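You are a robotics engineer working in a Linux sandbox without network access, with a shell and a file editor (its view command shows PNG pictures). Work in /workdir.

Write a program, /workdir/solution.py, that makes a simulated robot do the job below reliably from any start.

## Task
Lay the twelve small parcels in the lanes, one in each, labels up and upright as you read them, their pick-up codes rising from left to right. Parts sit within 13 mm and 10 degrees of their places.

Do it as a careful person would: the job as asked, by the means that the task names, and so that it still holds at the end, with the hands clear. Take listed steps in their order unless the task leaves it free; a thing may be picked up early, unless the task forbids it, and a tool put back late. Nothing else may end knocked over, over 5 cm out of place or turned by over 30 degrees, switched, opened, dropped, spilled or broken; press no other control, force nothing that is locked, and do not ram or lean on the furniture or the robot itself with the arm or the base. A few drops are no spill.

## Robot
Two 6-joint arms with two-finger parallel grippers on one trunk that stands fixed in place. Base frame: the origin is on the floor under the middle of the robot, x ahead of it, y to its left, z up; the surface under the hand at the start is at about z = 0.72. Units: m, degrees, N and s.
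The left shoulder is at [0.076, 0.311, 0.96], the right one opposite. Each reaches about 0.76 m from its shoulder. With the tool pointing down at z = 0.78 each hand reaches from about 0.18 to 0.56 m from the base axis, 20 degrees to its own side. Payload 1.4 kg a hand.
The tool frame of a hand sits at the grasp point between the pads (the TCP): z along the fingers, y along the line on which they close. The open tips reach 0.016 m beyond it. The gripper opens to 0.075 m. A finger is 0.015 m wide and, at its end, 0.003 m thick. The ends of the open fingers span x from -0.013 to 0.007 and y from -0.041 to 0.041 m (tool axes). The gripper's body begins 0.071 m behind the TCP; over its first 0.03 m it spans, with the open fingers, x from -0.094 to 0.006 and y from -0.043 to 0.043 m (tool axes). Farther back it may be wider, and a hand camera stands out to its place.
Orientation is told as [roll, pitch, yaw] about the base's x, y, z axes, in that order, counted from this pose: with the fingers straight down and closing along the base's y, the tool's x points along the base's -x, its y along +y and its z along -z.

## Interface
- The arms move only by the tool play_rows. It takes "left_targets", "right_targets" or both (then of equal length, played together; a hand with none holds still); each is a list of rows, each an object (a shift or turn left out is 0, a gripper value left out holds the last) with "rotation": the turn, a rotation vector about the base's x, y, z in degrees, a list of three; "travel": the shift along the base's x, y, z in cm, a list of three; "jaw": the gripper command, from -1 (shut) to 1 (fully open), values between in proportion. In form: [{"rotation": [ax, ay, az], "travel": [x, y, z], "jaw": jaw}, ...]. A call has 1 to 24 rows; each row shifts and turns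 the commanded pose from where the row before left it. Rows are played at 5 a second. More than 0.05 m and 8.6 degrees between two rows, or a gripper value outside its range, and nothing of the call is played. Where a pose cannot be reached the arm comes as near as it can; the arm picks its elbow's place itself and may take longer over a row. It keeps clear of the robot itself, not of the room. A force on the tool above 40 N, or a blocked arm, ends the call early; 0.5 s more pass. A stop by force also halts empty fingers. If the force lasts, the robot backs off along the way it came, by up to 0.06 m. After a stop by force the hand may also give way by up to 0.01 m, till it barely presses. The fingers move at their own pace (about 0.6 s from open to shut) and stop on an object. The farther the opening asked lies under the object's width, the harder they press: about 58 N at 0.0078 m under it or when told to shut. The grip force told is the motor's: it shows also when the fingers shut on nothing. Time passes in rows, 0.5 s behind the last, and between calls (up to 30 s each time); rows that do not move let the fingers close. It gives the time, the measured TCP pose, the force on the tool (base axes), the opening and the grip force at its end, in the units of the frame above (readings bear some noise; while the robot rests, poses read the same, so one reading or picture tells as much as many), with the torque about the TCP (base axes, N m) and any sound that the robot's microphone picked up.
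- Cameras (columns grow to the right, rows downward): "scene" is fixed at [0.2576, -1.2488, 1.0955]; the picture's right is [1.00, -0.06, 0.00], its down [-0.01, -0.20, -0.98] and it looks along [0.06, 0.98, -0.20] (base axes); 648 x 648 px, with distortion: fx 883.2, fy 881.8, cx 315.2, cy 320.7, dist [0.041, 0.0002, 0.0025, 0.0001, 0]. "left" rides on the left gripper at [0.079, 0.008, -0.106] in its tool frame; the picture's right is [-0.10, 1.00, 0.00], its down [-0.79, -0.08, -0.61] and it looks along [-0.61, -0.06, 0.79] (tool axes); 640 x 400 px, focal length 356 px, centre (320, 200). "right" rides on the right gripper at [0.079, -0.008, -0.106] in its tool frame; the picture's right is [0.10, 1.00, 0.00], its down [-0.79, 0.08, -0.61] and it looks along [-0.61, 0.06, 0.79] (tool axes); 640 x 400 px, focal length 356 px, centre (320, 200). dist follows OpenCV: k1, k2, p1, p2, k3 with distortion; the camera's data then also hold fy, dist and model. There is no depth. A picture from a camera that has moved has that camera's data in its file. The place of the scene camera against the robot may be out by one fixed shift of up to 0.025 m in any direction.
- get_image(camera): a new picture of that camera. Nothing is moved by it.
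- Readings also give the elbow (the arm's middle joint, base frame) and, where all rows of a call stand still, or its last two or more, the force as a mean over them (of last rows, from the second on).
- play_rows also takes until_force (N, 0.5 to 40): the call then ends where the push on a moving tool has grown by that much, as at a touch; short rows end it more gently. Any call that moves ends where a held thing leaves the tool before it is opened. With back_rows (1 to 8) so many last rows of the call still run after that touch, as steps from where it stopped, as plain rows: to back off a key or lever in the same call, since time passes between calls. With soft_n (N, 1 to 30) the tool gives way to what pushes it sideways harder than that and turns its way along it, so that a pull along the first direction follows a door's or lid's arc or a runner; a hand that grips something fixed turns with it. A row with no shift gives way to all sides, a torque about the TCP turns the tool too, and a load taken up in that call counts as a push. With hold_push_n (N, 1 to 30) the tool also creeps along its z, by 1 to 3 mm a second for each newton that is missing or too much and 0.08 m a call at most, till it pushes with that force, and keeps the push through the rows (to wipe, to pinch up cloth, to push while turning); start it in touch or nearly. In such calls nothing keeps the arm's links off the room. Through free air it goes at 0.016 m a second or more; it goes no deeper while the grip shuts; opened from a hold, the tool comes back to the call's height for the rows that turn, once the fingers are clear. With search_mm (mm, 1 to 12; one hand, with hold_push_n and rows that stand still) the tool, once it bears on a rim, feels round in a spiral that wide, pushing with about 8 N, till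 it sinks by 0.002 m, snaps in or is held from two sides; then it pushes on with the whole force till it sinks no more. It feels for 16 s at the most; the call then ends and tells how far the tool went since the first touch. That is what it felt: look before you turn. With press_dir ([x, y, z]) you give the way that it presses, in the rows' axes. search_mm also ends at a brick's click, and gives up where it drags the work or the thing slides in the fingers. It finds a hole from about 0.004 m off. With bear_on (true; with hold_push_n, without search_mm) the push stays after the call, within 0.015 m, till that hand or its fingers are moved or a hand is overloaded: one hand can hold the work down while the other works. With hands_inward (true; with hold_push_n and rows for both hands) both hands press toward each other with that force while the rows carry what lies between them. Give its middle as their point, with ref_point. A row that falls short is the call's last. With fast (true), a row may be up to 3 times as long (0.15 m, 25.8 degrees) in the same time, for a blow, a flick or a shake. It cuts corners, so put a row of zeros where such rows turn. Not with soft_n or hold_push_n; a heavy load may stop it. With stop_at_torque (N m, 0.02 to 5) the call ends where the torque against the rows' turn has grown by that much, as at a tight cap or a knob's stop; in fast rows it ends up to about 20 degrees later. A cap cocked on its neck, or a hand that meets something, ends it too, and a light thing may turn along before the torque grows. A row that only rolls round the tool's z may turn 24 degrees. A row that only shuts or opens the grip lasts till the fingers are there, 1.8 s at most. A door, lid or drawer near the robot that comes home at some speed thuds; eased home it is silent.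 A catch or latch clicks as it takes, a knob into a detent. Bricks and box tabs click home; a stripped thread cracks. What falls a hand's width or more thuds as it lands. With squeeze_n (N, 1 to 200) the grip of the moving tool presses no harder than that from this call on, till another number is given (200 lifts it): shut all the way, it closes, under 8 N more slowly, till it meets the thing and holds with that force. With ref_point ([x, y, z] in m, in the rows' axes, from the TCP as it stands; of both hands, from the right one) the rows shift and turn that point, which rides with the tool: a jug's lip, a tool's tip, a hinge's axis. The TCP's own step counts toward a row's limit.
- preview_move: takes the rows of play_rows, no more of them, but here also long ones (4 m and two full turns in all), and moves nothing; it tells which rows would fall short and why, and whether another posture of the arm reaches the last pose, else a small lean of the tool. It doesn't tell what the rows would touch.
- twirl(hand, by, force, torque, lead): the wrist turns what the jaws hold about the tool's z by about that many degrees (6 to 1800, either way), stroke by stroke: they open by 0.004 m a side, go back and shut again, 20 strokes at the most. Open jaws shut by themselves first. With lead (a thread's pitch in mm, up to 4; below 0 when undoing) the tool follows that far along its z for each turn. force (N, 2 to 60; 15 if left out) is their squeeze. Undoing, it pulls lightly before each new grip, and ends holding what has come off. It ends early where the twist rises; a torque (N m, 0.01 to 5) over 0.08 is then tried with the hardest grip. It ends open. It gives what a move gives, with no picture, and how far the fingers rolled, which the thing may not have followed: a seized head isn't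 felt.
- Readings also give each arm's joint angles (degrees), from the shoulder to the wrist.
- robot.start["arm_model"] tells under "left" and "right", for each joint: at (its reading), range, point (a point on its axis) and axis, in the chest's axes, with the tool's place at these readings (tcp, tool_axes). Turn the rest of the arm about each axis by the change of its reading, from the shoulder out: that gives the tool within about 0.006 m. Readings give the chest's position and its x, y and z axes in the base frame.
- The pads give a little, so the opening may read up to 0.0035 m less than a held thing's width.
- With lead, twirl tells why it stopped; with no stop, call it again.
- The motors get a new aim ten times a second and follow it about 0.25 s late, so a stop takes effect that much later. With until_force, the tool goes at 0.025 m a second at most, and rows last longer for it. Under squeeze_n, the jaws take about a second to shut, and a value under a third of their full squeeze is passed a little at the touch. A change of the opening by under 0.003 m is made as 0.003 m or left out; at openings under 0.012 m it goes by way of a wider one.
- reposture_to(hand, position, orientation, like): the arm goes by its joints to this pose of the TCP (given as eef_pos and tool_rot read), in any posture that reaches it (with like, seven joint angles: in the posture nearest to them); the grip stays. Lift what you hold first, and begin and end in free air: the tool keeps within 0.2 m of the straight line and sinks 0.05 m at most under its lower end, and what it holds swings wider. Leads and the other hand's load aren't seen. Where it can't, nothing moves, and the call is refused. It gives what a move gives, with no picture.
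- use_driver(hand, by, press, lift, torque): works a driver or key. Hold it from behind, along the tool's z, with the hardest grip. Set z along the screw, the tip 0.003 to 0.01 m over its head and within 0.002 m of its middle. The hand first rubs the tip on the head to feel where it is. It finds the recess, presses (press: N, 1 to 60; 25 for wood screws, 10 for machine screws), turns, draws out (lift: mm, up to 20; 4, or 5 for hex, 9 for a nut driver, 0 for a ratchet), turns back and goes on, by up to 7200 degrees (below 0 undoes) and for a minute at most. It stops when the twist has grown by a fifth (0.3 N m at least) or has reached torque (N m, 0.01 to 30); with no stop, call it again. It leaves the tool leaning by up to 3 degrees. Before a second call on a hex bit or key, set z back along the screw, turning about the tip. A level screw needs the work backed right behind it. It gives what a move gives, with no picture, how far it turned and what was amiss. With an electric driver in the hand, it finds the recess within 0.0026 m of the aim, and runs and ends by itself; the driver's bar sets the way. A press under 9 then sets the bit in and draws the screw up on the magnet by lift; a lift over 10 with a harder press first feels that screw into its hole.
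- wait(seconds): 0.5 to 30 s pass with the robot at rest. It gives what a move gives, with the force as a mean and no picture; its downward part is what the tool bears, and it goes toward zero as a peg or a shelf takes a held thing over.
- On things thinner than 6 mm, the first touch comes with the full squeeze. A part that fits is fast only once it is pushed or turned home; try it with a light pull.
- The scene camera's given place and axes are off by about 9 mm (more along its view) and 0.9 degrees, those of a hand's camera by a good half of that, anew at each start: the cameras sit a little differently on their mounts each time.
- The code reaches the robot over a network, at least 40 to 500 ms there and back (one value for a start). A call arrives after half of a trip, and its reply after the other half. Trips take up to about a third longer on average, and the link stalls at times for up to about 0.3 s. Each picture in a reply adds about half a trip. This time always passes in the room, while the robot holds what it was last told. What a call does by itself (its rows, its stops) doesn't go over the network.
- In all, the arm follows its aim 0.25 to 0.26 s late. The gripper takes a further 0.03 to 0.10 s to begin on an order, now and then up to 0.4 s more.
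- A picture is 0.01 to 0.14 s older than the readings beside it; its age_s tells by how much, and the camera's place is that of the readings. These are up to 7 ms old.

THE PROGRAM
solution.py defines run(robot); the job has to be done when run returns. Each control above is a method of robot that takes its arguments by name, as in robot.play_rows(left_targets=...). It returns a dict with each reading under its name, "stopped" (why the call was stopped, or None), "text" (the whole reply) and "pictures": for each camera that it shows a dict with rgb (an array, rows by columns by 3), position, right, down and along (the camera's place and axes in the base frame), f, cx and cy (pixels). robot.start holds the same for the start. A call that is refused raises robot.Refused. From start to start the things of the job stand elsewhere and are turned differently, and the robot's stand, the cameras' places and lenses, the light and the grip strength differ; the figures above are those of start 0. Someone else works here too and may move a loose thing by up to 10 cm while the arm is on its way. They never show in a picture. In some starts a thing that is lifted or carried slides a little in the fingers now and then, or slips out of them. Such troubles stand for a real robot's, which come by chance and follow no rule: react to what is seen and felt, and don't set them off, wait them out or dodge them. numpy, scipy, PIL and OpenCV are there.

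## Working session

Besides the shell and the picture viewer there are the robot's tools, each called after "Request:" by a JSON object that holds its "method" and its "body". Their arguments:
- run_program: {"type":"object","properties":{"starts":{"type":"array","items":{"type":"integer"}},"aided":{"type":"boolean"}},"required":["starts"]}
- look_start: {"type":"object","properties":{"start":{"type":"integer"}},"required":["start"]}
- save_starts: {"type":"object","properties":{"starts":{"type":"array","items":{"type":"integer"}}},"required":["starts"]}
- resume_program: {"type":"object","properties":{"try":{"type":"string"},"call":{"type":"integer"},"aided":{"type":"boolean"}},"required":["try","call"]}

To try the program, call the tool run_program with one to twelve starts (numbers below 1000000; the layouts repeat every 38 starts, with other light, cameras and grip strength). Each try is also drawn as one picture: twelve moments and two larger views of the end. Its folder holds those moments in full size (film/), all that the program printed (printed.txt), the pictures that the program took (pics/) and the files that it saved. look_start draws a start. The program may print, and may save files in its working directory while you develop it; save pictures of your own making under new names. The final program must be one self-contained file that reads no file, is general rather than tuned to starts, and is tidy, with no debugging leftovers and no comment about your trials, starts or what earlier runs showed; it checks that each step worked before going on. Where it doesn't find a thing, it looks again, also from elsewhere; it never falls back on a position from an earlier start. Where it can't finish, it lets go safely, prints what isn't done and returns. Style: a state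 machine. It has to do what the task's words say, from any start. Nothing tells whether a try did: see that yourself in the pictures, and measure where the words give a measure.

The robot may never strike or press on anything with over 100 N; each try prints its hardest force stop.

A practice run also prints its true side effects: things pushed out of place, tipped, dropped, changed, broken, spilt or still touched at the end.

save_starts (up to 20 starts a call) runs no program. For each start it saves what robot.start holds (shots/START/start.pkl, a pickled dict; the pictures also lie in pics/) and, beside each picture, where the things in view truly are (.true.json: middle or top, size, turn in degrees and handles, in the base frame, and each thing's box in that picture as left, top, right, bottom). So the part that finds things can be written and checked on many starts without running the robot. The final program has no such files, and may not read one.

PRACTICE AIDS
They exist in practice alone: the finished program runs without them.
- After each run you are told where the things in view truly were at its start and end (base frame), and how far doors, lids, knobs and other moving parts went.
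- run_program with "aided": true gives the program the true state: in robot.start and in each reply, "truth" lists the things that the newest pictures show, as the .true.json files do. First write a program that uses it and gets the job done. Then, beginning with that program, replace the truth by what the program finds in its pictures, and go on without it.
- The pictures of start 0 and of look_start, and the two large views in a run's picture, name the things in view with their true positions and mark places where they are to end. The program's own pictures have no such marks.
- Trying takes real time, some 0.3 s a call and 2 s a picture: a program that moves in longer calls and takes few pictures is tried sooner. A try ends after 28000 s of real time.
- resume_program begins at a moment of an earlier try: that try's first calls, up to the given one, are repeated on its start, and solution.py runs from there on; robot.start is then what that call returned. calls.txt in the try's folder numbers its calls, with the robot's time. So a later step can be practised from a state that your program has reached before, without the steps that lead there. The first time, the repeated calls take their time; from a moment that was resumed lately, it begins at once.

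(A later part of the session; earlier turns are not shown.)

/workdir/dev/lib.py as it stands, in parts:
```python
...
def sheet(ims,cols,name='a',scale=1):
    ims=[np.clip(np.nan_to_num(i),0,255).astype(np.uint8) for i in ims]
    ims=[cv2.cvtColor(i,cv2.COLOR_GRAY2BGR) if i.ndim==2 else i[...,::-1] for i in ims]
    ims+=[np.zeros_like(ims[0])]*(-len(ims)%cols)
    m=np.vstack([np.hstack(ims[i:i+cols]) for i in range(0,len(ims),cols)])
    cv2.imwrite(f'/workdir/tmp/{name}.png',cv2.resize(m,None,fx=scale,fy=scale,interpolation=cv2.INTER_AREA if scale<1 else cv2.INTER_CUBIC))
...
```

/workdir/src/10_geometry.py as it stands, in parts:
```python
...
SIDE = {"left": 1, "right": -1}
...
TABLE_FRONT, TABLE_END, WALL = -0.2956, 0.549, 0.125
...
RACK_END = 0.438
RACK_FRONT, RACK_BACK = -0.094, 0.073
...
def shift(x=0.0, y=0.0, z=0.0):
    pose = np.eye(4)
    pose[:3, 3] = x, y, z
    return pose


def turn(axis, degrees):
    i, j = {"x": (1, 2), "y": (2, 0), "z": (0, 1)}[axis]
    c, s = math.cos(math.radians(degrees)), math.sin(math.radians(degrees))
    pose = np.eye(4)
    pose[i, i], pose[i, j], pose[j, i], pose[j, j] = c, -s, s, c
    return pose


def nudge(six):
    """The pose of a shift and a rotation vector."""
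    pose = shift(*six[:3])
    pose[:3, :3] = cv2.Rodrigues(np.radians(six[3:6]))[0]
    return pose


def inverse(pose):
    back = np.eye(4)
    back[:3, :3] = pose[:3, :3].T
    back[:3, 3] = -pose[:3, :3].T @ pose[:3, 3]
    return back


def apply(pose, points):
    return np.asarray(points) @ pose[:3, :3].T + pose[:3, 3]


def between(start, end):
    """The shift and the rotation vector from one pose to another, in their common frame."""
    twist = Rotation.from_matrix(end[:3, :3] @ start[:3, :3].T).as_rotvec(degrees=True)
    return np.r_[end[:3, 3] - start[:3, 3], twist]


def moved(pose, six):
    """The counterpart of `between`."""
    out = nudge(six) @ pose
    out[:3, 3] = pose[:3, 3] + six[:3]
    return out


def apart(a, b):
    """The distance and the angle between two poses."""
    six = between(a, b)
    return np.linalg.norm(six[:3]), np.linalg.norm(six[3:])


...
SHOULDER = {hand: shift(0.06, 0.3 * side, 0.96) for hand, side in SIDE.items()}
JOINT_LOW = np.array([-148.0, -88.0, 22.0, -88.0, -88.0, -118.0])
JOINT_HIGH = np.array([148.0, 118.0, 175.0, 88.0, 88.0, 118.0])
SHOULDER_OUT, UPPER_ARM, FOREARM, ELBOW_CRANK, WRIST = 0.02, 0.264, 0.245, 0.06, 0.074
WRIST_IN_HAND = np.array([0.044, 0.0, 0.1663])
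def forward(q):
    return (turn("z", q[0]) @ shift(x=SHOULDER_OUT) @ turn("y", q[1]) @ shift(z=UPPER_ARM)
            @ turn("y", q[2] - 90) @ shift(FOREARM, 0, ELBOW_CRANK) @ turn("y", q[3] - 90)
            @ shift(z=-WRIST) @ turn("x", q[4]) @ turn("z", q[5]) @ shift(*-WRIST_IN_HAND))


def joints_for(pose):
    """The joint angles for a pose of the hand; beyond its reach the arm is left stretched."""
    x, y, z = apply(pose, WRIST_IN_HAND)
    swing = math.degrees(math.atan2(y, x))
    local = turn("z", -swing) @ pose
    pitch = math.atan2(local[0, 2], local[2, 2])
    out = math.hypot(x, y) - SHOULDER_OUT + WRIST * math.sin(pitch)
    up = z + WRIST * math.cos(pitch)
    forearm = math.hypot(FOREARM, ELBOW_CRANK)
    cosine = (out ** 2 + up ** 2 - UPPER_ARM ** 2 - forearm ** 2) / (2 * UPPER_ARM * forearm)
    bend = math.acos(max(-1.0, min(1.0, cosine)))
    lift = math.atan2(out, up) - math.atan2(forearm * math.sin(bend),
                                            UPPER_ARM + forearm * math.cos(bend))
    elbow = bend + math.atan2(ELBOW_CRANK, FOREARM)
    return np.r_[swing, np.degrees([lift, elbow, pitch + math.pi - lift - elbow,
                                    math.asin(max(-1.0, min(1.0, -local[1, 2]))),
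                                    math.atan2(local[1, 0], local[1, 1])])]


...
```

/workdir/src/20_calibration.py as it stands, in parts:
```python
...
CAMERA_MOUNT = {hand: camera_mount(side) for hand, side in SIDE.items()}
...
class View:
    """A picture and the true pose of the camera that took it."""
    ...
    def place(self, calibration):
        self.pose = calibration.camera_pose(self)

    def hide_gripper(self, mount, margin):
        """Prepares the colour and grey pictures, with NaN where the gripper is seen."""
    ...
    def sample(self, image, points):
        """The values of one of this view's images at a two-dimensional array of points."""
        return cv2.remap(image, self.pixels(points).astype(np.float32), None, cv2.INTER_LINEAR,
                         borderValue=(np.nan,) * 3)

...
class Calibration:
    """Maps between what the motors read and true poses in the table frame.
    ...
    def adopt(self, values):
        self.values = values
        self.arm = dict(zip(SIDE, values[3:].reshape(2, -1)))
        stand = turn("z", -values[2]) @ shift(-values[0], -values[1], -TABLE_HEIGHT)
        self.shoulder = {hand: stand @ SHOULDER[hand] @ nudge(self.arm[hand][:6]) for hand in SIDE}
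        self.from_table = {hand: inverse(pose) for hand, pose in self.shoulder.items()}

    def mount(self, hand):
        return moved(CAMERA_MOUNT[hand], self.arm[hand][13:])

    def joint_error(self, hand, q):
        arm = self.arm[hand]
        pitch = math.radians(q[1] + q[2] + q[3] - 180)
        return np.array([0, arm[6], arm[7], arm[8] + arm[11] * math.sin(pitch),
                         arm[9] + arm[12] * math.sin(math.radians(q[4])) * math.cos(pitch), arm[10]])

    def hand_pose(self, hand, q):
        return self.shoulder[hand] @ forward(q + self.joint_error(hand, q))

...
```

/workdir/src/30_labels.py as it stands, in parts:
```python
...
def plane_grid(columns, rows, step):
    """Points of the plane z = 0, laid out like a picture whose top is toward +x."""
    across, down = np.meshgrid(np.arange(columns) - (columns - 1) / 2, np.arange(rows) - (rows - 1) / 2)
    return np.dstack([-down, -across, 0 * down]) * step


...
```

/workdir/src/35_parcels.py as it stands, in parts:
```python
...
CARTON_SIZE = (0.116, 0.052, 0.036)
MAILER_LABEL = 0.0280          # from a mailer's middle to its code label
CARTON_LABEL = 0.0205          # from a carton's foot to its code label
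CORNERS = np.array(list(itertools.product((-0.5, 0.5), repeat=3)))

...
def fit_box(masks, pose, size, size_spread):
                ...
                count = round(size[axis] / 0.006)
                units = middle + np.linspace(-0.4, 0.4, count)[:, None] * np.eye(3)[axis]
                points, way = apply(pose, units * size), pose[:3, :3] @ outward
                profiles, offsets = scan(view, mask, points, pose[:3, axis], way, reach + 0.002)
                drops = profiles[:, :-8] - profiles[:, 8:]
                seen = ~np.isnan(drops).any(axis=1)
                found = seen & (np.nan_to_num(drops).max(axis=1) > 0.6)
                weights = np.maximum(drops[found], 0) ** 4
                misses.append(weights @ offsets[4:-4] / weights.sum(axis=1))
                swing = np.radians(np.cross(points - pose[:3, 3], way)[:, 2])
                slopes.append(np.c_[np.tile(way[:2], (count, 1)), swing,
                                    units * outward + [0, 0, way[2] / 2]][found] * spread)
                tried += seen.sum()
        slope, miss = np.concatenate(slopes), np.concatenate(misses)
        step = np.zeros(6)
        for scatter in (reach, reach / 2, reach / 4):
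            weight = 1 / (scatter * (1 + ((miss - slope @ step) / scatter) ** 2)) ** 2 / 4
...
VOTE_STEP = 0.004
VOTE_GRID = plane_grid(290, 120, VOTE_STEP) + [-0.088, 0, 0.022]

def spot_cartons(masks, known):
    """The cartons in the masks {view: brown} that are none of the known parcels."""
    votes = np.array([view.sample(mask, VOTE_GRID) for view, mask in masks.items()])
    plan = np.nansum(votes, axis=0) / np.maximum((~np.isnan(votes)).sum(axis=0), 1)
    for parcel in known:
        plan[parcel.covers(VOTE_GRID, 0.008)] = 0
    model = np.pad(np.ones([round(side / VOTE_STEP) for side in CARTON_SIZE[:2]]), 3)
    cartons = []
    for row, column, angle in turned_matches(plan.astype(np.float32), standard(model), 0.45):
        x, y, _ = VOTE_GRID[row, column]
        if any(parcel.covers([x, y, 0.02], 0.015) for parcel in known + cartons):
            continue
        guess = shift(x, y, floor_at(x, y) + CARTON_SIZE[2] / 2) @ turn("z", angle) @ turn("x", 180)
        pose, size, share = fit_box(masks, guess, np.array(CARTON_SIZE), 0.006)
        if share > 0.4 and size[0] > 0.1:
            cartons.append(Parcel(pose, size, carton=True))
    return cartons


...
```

View /workdir/tmp/a.png

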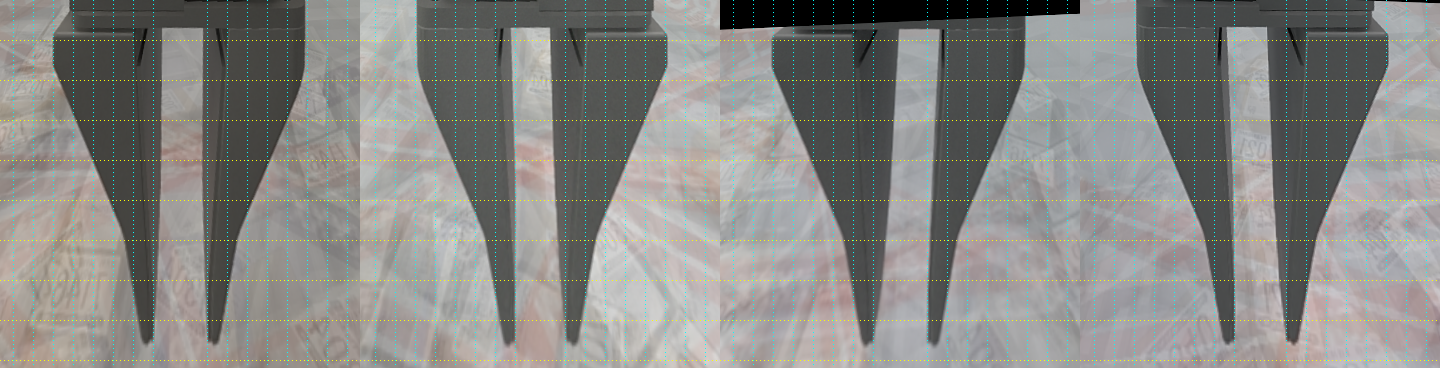

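View /workdir/tmp/b.png

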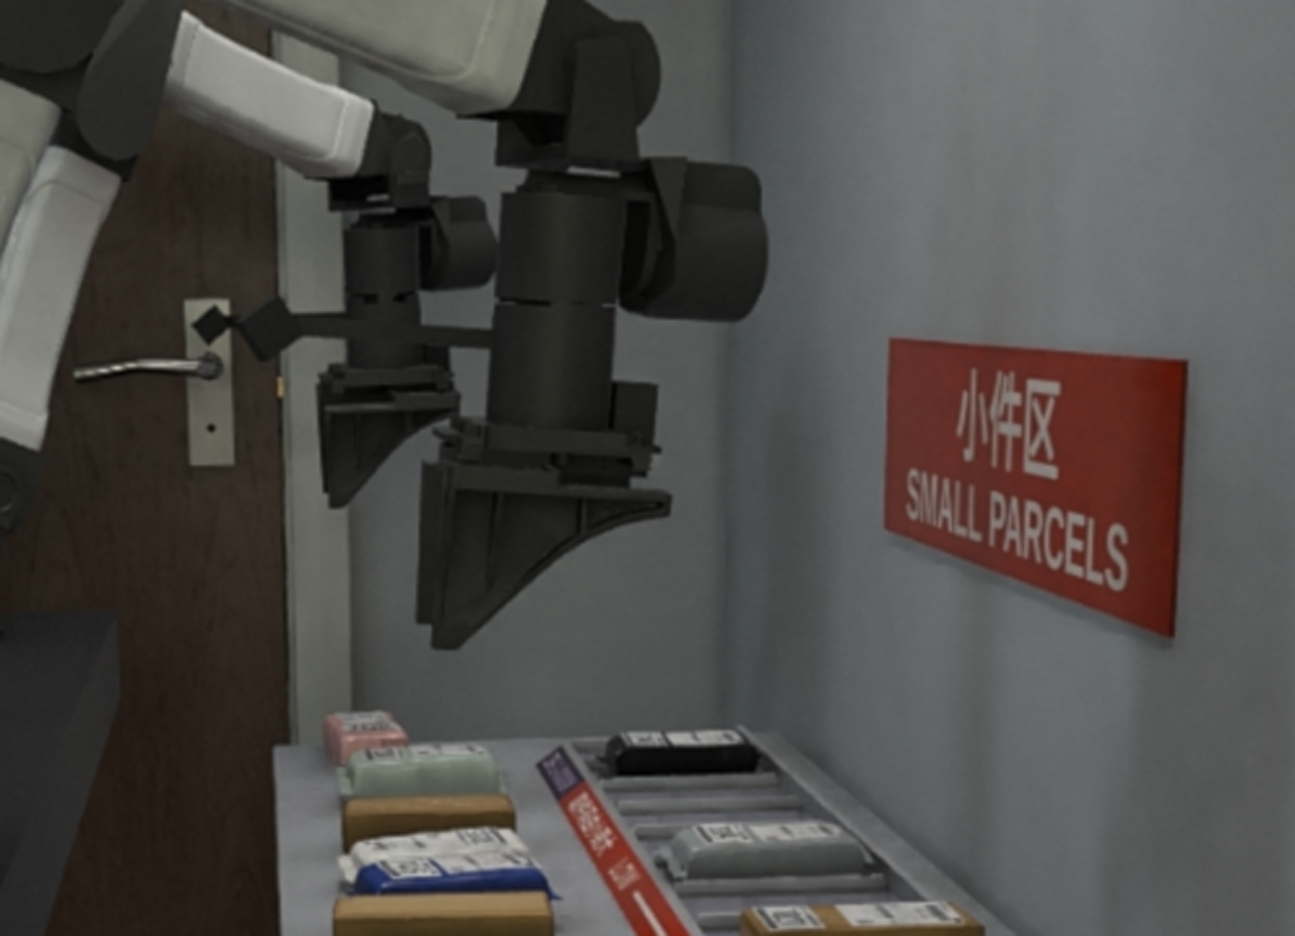

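```bash
cd /workdir; python - <<'E'
s=open('src/10_geometry.py').read()
a=s.index("def joints_for")
s=s[:a]+'''def joints_for(poses):
    """The joint angles for one pose of the hand or many; beyond its reach the arm is stretched."""
    x, y, z = np.moveaxis(poses[..., :3, :3] @ WRIST_IN_HAND + poses[..., :3, 3], -1, 0)
    swing = np.arctan2(y, x)
    cos, sin = np.cos(swing)[..., None], np.sin(swing)[..., None]
    ahead = cos * poses[..., 0, :3] + sin * poses[..., 1, :3]
    aside = cos * poses[..., 1, :3] - sin * poses[..., 0, :3]
    pitch = np.arctan2(ahead[..., 2], poses[..., 2, 2])
    out = np.hypot(x, y) - SHOULDER_OUT + WRIST * np.sin(pitch)
    up = z + WRIST * np.cos(pitch)
    forearm = math.hypot(FOREARM, ELBOW_CRANK)
    bend = np.arccos(np.clip((out ** 2 + up ** 2 - UPPER_ARM ** 2 - forearm ** 2)
                             / (2 * UPPER_ARM * forearm), -1, 1))
    lift = np.arctan2(out, up) - np.arctan2(forearm * np.sin(bend), UPPER_ARM + forearm * np.cos(bend))
    elbow = bend + math.atan2(ELBOW_CRANK, FOREARM)
    return np.degrees(np.stack([swing, lift, elbow, pitch + math.pi - lift - elbow,
                                np.arcsin(np.clip(-aside[..., 2], -1, 1)),
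                                np.arctan2(aside[..., 0], aside[..., 1])], axis=-1))


def joint_room(q):
    return np.minimum(q - JOINT_LOW, JOINT_HIGH - q).min(axis=-1)
'''
s=s.replace('''def apply(pose, points):
    return np.asarray(points) @ pose[:3, :3].T + pose[:3, 3]
''','''def apply(pose, points):
    """Points under one pose, or a list of points under each of many poses."""
    origin = pose[:3, 3] if pose.ndim == 2 else pose[..., None, :3, 3]
    return np.asarray(points) @ pose[..., :3, :3].swapaxes(-1, -2) + origin
''')
open('src/10_geometry.py','w').write(s)
s=open('src/20_calibration.py').read()
a=s.index("    def joint_error");b=s.index("    def hand_pose")
s=s[:a]+'''    def joint_error(self, hand, q):
        arm, pitch = self.arm[hand], np.radians(q[..., 1:4].sum(axis=-1) - 180)
        error = np.zeros_like(q) + np.r_[0.0, arm[6:11]]
        error[..., 3] += arm[11] * np.sin(pitch)
        error[..., 4] += arm[12] * np.sin(np.radians(q[..., 4])) * np.cos(pitch)
        return error

'''+s[b:]
s=s.replace("        stand = turn(\"z\", -values[2])","        self.base = turn(\"z\", -values[2])").replace("{hand: stand @ SHOULDER[hand] @ nudge(self.arm[hand][:6]) for hand in SIDE}","{hand: self.base @ SHOULDER[hand] @ nudge(self.arm[hand][:6]) for hand in SIDE}")
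open('src/20_calibration.py','w').write(s)
s=open('src/35_parcels.py').read()
s=s.replace("MAILER_LABEL = 0.0280 ","MAILER_LABEL = 0.0265 ")
s=s.replace("CORNERS = np","ROUNDING = 0.0017              # how far a carton's round edges lie inside its box's outline\nCORNERS = np")
s=s.replace("misses.append(weights @ offsets[4:-4] / weights.sum(axis=1))","misses.append(weights @ offsets[4:-4] / weights.sum(axis=1) + ROUNDING)")
s=s.replace("ROUNDING = 0.0017 ","ROUNDING = 0.0014 ")
s=s.replace("VOTE_GRID = plane_grid(290, 120, VOTE_STEP) + [-0.088, 0, 0.022]","VOTE_GRID = plane_grid(290, 120, VOTE_STEP) + [-0.088, 0, 0.022]")
s=s.replace("    for parcel in known:\n        plan[","    plan[(VOTE_GRID[..., 0] < TABLE_FRONT) | (abs(VOTE_GRID[..., 1]) > TABLE_END)] = 0\n    for parcel in known:\n        plan[")
open('src/35_parcels.py','w').write(s)
E
cat > src/40_space.py <<'E'
# ----------------------------------------------------------------------------
# Free space: where a hand can be, and the ways between such poses
# ----------------------------------------------------------------------------

CARRY_HEIGHT = 0.115   # of the grasp point, with a parcel clear above all others

# Up a finger: z, its thickness there and how far it reaches along x.
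FINGER_LEVELS = [(-0.016, 0.0030, 0.007), (-0.003, 0.0050, 0.018), (0.010, 0.0073, 0.030),
                 (0.022, 0.0120, 0.045), (0.034, 0.0175, 0.065), (0.048, 0.0240, 0.095)]
# Balls (x, y, z, radius) round the gripper's body, its camera and the wrist.
BODY_BALLS = np.array([[x, y, z, 0.012] for x in (-0.002, 0.090) for y in (-0.04, 0.04)
                       for z in (0.075, 0.100)] + [[-0.086, 0, 0.110, 0.024], [*WRIST_IN_HAND, 0.05]])
WRIST_MOTOR = (0.076, -0.012, 0.036)  # ahead of the wrist, above it, radius; it does not roll


def block(xs, ys, zs):
    low, high = np.array([xs, ys, zs]).T
    return shift(*(low + high) / 2), high - low


def outside(box, points):
    """The distance of points from a box (pose, size), below zero inside it."""
    beyond = abs(apply(inverse(box[0]), points)) - box[1] / 2
    return np.linalg.norm(np.maximum(beyond, 0), axis=-1) + np.minimum(beyond.max(axis=-1), 0)


def hand_balls(gap):
    fingers = [[x, side * (gap / 2 + thickness), z, 0.0] for z, thickness, reach in FINGER_LEVELS
               for x in np.linspace(-0.007, reach, 3) for side in (1, -1)]
    return np.r_[fingers, BODY_BALLS]


class Space:
    """The furniture and some parcels, as the arms' obstacles."""

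    def __init__(self, calibration, parcels):
        self.calibration = calibration
        stand, stand_size = block((-0.3, 0.155), (-0.45, 0.45), (0.0, 0.855))
        side_wall, side_wall_size = block((-1.0, 1.0), (0.68, 1.0), (0.0, 2.0))
        self.boxes = [(parcel.pose, parcel.size) for parcel in parcels] + [
            (calibration.base @ stand, stand_size), (calibration.base @ side_wall, side_wall_size),
            block((WALL, 1.0), (-2.0, 2.0), (-1.0, 2.0)),
            block((TABLE_FRONT, WALL), (-TABLE_END, TABLE_END), (-0.1, 0.0)),
            block((-0.086, RACK_BACK), (-RACK_END, RACK_END), (0.0, 0.014)),
            block((0.065, RACK_BACK), (-RACK_END, RACK_END), (0.0, 0.027))]

    def room(self, hand, poses, gap, load=()):
        """For each pose, the degrees left to a joint's limit and the metres left to an obstacle."""
        joints = self.calibration.joints(hand, poses)
        turning, clearance = joint_room(joints), np.full(len(poses), -1.0)
        near, roll = poses[turning > 0], np.radians(joints[turning > 0, 5])
        balls = np.r_[hand_balls(gap), np.reshape(load, (-1, 4))]
        ahead, above, radius = WRIST_MOTOR
        motor = WRIST_IN_HAND + np.c_[ahead * np.cos(roll), -ahead * np.sin(roll), above + 0 * roll]
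        middles = np.concatenate([apply(near, balls[:, :3]), apply(near, motor[:, None])], axis=1)
        least = np.ones(len(near))
        for box in self.boxes:
            close = outside(box, near[:, :3, 3]) < (0.13 if box[1].max() < 0.2 else 1.0)
            gaps = outside(box, middles[close]) - np.r_[balls[:, 3], radius]
            least[close] = np.minimum(least[close], gaps.min(axis=1))
        clearance[turning > 0] = least
        return turning, clearance

    def arcs(self, hand, start, end):
        """Ways from pose to pose: straight, as the joints would go, and both with a rise."""
        first, last = self.calibration.joints(hand, np.array([start, end]))
        shares = np.linspace(0, 1, 21)[:, None]
        swung = np.array([self.calibration.hand_pose(hand, q) for q in first + shares * (last - first)])
        straight = swung.copy()
        straight[:, :3, 3] = start[:3, 3] + shares * (end - start)[:3, 3]
        for rise, way in itertools.product((0.0, 0.04, 0.09), (straight, swung)):
            yield np.array([shift(z=rise * math.sin(math.pi * share) ** 0.5) @ pose
                            for share, pose in zip(shares[:-1, 0], way)] + [end])

    def way(self, hand, start, end, gap, load=()):
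        """The first of the arcs that keeps well clear, or else the clearest."""
        ways = []
        for way in self.arcs(hand, start, end):
            clearance = self.room(hand, way, gap, load)[1]
            if clearance.min() >= min(0.015, clearance[0] - 0.002, clearance[-1] - 0.002) > 0:
                return way
            ways.append((clearance[1:-1].min(), way))
        return max(ways, key=lambda entry: entry[0])[1]

    def viewpoint(self, hand, target, yaw=0.0, pitch=0.0, roll=0.0, distance=0.21):
        """A pose near the one asked for from which the hand's camera sees a point, or None."""
        poses, costs = [], []
        for swing, lean, ray, farther in itertools.product(
                (0, -25, 25, -50, 50), range(-42, 19, 6), (21, 28, 35), (0.0, 0.04, 0.08)):
            attitude = turn("z", yaw + swing) @ turn("y", pitch + lean) @ turn("x", roll)
            poses.append(shift(*target) @ attitude @ turn("y", -ray) @ shift(z=distance + farther)
                         @ turn("y", ray) @ shift(*-CAMERA_MOUNT[hand][:3, 3]))
            costs.append(abs(swing) + abs(lean) + 2 * (ray - 21) + 200 * farther)
        poses = np.array(poses)
        turning, clearance = self.room(hand, poses, 0.075)
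        fits = (turning > 4) & (clearance > 0.015) & (poses[:, 2, 3] > CARRY_HEIGHT - 0.015)
        return poses[fits][np.argmin(np.array(costs)[fits])] if fits.any() else None
E
cat > src/45_arms.py <<'E'
# ----------------------------------------------------------------------------
# Moving the arms and looking
# ----------------------------------------------------------------------------

WIDEST = 0.075
SQUEEZE = 25.0
ROW_TURN, ROWS_A_CALL = 7.5, 24
BRISK, SLOW = 0.035, 0.010   # metres a row


class Stopped(Exception):
    """A move ended early."""


class Arms:
    """Both arms, steered by true poses in the table frame."""

    def __init__(self, robot):
        self.robot, self.reading, self.calibration = robot, robot.start, Calibration()

    def told(self, hand):
        roll, pitch, yaw = self.reading[hand + "_tool_rot"]
        return (shift(*self.reading[hand + "_eef_pos"])
                @ turn("z", yaw) @ turn("y", pitch) @ turn("x", roll))

    def pose(self, hand):
        return self.calibration.hand_pose(hand, joints_for(inverse(SHOULDER[hand]) @ self.told(hand)))

    def gap(self, hand):
        return self.reading[hand + "_finger_gap"]

    def rows(self, hand, legs, stride):
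        """Rows of even length along each leg, a list of poses, starting where the hand is."""
        rows, last = [], self.told(hand)
        for leg in legs:
            aims = [last] + [SHOULDER[hand] @ forward(q)
                             for q in self.calibration.joints(hand, np.array(leg))]
            steps = np.array([between(*pair) for pair in itertools.pairwise(aims)])
            lengths = np.maximum(np.linalg.norm(steps[:, :3], axis=1) / stride,
                                 np.linalg.norm(steps[:, 3:], axis=1) / ROW_TURN) + 1e-6
            marks = np.r_[0, lengths.cumsum()]
            for mark in np.linspace(0, marks[-1], math.ceil(marks[-1]) + 1)[1:]:
                index = np.searchsorted(marks, mark) - 1
                aim = moved(aims[index], steps[index] * (mark - marks[index]) / lengths[index])
                step, last = between(last, aim), aim
                rows.append({"travel": (100 * step[:3]).tolist(), "rotation": step[3:].tolist()})
        return rows

    def play(self, rows, **options):
        """Plays {hand: rows}, the shorter list held at its end."""
        count = max(map(len, rows.values()))
        rows = {hand: own + [{}] * (count - len(own)) for hand, own in rows.items()}
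        for first in range(0, count, ROWS_A_CALL):
            self.reading = self.robot.play_rows(
                **{hand + "_targets": own[first:first + ROWS_A_CALL] for hand, own in rows.items()},
                **options)
            if self.reading["stopped"]:
                raise Stopped(self.reading["stopped"])

    def move(self, hand, *legs, stride=BRISK, gap=None, **options):
        rows = self.rows(hand, legs, stride)
        if gap is not None:
            rows[0]["jaw"] = jaw_for(gap)
        self.play({hand: rows}, **options)

    def settle(self, hand, pose, within=0.0012):
        """Makes up for the arm's friction, by which it rests a little off its aim."""
        for _ in range(4):
            distance, angle = apart(self.pose(hand), pose)
            if distance < within and angle < 1.0:
                return
            self.move(hand, [pose], stride=SLOW)

    def set_gap(self, hand, gap):
        self.play({hand: [{"jaw": jaw_for(gap)}]}, squeeze_n=SQUEEZE)

    def look(self, hand):
        view = View(hand, self.robot.get_image(camera=hand)["pictures"][hand], self.gap(hand))
        view.place(self.calibration)
        view.hide_gripper(self.calibration.mount(hand), 6)
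        return view


def jaw_for(gap):
    return float(np.clip(2 * gap / WIDEST - 1, -1, 1))


def line(start, end):
    return [moved(start, share * between(start, end)) for share in np.linspace(0, 1, 7)[1:]]


def raised(pose, height=CARRY_HEIGHT):
    return shift(z=max(0.0, height - pose[2, 3])) @ pose
E
cat > dev/t_cover.py <<'E'
import sys; sys.path.insert(0,'/workdir/dev')
from lib import *
ST=[(-.05,.47,0,0,0,.31),(-.22,.47,15,15,0,.33),(-.14,.40,55,5,0,.32),(-.22,.31,-20,15,0,.33),(-.02,.30,0,-25,0,.29),(-.12,.22,0,5,-22,.33),(-.22,.14,20,15,0,.33),(-.02,.12,-25,0,0,.31),(-.13,.08,-65,0,0,.31),(-.21,.0,0,12,0,.33)]
def views_for(X,Y,ST):
    C=Calibration(X,Y);S=Space(C,[]);V=[]
    for h,s in SIDE.items():
        for x,y,yaw,pitch,roll,d in ST:
            P=S.viewpoint(h,(x,y*s,.035),yaw*s,pitch,roll*s,d)
            if P is None: print('none',X,Y,h,x,y);continue
            v=View.__new__(View);v.hand=h;v.gap=.013;v.rgb=np.ones((400,640,3),np.uint8);v.lens=np.array([[356.2,0,319.5],[0,356.2,199.5],[0,0,1]])
            v.pose=P@C.mount(h);v.hide_gripper(C.mount(h),6);V.append(v)
    return V
G=plane_grid(275,104,.004)+[-.088,0,.04];ims=[]
for X,Y in ((.47,-.05),(.47,.15),(.62,-.05),(.62,.15)):
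    V=views_for(X,Y,ST);n=0
    for v in V:
        ok=~np.isnan(v.sample(v.grey,G));s=v.eye-G;ok&=s[...,2]>1.9*(s**2).sum(2)
        n=n+cv2.erode(ok.astype(np.uint8),cv2.getStructuringElement(cv2.MORPH_ELLIPSE,(11,11)))
    pal=np.array([(255,0,0),(255,160,0),(230,230,0),(120,220,0)]+[(0,160,0)]*30);im=pal[n]
    for x in(-.094,-.066,.066): im[int(round(51.5-(x+.088)/.004))]=0
    ims.append(np.pad(im,((2,2),(2,2),(0,0))))
sheet(ims,2,scale=2.5)
E
time python dev/t_cover.py
```

```text
real	0m3.293s
user	0m2.906s
sys	0m0.207s
```

View /workdir/tmp/a.png

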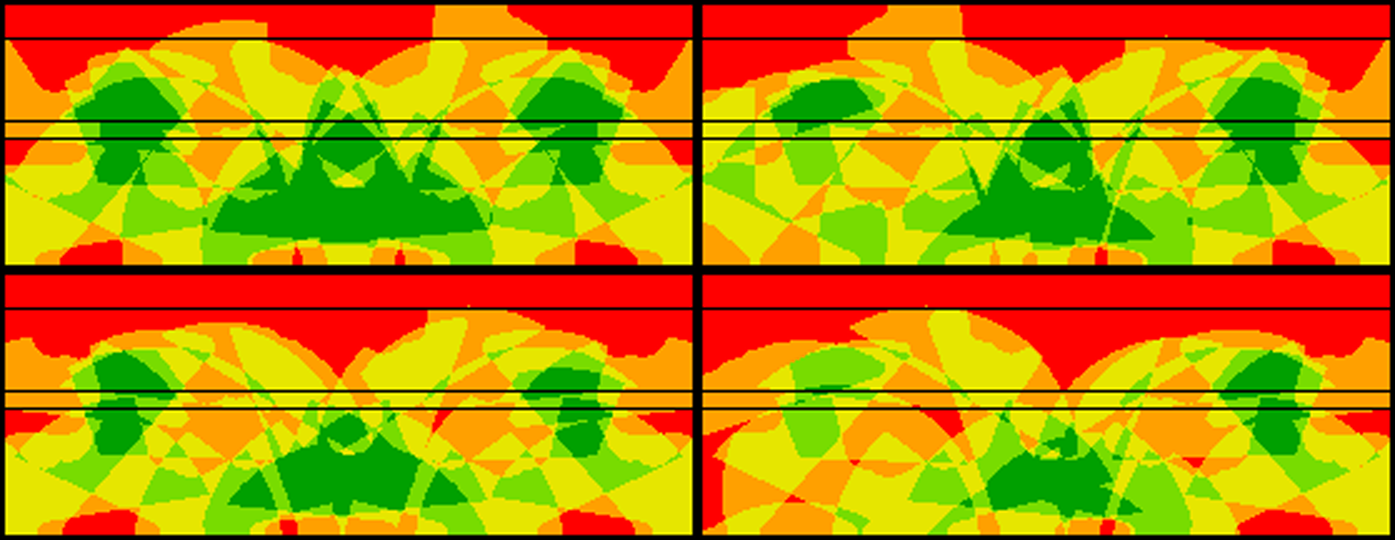

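```bash
cd /workdir; cat > dev/t_cover2.py <<'E'
import sys; sys.path.insert(0,'/workdir/dev')
from lib import *
G=plane_grid(106,38,.01)+[-.086,0,.04]
RK=((.47,-.05),(.47,.15),(.62,-.05),(.62,.15),(.55,.05));CS=[(Calibration(X,Y),) for X,Y in RK];CS=[(c[0],Space(c[0],[])) for c in CS]
MASK={}
for h in SIDE:
    v=View.__new__(View);v.hand=h;v.gap=.013;v.rgb=np.ones((400,640,3),np.uint8);v.lens=np.array([[356.2,0,319.5],[0,356.2,199.5],[0,0,1]]);v.hide_gripper(CAMERA_MOUNT[h],10);MASK[h]=v
def cover(st):
    x,y,yaw,pitch,roll,d=st;out=np.zeros((len(CS),)+G.shape[:2])
    for i,(C,S) in enumerate(CS):
      for h,s in SIDE.items():
        P=S.viewpoint(h,(x,y*s,.035),yaw*s,pitch,roll*s,d)
        if P is None: continue
        v=MASK[h];v.pose=P@C.mount(h);e=v.eye-G;ok=e[...,2]>1.85*(e**2).sum(2)
        for a in range(0,360,60): ok&=~np.isnan(v.sample(v.grey,G+apply(turn('z',a),[.023,0,0])))
        out[i]+=ok
    return out
rng=np.random.default_rng(int(sys.argv[1]));cands=[]
for _ in range(700):
    cands.append((round(rng.uniform(-.27,.09),2),round(rng.uniform(0.02,.5),2),int(rng.choice([0,0,0,-20,20,-40,40])),int(rng.choice([0,6,12,18])),0,rng.choice([.28,.31,.34])))
pickle.dump((cands,np.array([cover(c) for c in cands]).astype(np.int8),[cover(c) for c in [(-.10,.38,55,0,0,.30),(-.02,.30,0,-25,0,.28),(-.10,.22,0,5,-22,.32),(-.10,.08,-65,-5,0,.29)]]),open(f'tmp/cov{sys.argv[1]}.pkl','wb'))
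E
export OMP_NUM_THREADS=1 OPENBLAS_NUM_THREADS=1; python dev/t_cover2.py 1 & python dev/t_cover2.py 2; wait
cat > dev/t_cover3.py <<'E'
import sys; sys.path.insert(0,'/workdir/dev')
from lib import *
G=plane_grid(106,38,.01)+[-.086,0,.04]
A=[pickle.load(open(f'tmp/cov{i}.pkl','rb')) for i in(1,2)];cands=A[0][0]+A[1][0];M=np.r_[A[0][1],A[1][1]];base=sum(A[0][2]).astype(np.int8)
W=np.where(G[...,0]>.055,.25,1.);pen=np.array([6,1.5,.3]+[0]*40,np.float32)
for N in (9,10):
  sel=list(np.random.default_rng(0).choice(len(M),N))
  for it in range(8):
    for j in range(N):
        n=base+sum(M[k] for i,k in enumerate(sel) if i!=j);sel[j]=int(np.argmin((pen[n+M]*W).sum((1,2,3))))
  n=base+sum(M[k] for k in sel);print(N,[(n==k).mean().round(3) for k in range(3)],sorted([tuple(map(float,cands[k])) for k in sel],key=lambda c:-c[1]))
pal=np.array([(255,0,0),(255,160,0),(230,230,0),(120,220,0)]+[(0,160,0)]*30)
sheet([np.pad(pal[m],((1,1),(1,1),(0,0))) for m in n],2,scale=6)
E
python dev/t_cover3.py
```

```text
9 [np.float64(0.025), np.float64(0.039), np.float64(0.193)] [(-0.14, 0.45, -40.0, 12.0, 0.0, 0.28), (-0.15, 0.4, -40.0, 18.0, 0.0, 0.28), (-0.1, 0.35, -20.0, 12.0, 0.0, 0.28), (-0.18, 0.33, 40.0, 12.0, 0.0, 0.31), (-0.25, 0.32, 0.0, 12.0, 0.0, 0.31), (-0.23, 0.24, 0.0, 6.0, 0.0, 0.34), (-0.01, 0.18, -20.0, 12.0, 0.0, 0.31), (0.0, 0.12, -40.0, 0.0, 0.0, 0.31), (0.05, 0.07, 0.0, 12.0, 0.0, 0.31)]
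10 [np.float64(0.016), np.float64(0.037), np.float64(0.145)] [(-0.14, 0.45, -40.0, 12.0, 0.0, 0.28), (0.06, 0.38, 0.0, 12.0, 0.0, 0.28), (-0.09, 0.38, -20.0, 0.0, 0.0, 0.28), (-0.25, 0.32, 0.0, 12.0, 0.0, 0.31), (-0.15, 0.32, -20.0, 18.0, 0.0, 0.31), (-0.18, 0.32, 40.0, 12.0, 0.0, 0.28), (-0.21, 0.23, 40.0, 18.0, 0.0, 0.31), (-0.23, 0.19, 0.0, 12.0, 0.0, 0.31), (0.04, 0.13, 0.0, 0.0, 0.0, 0.28), (-0.0, 0.08, -40.0, 18.0, 0.0, 0.31)]
```

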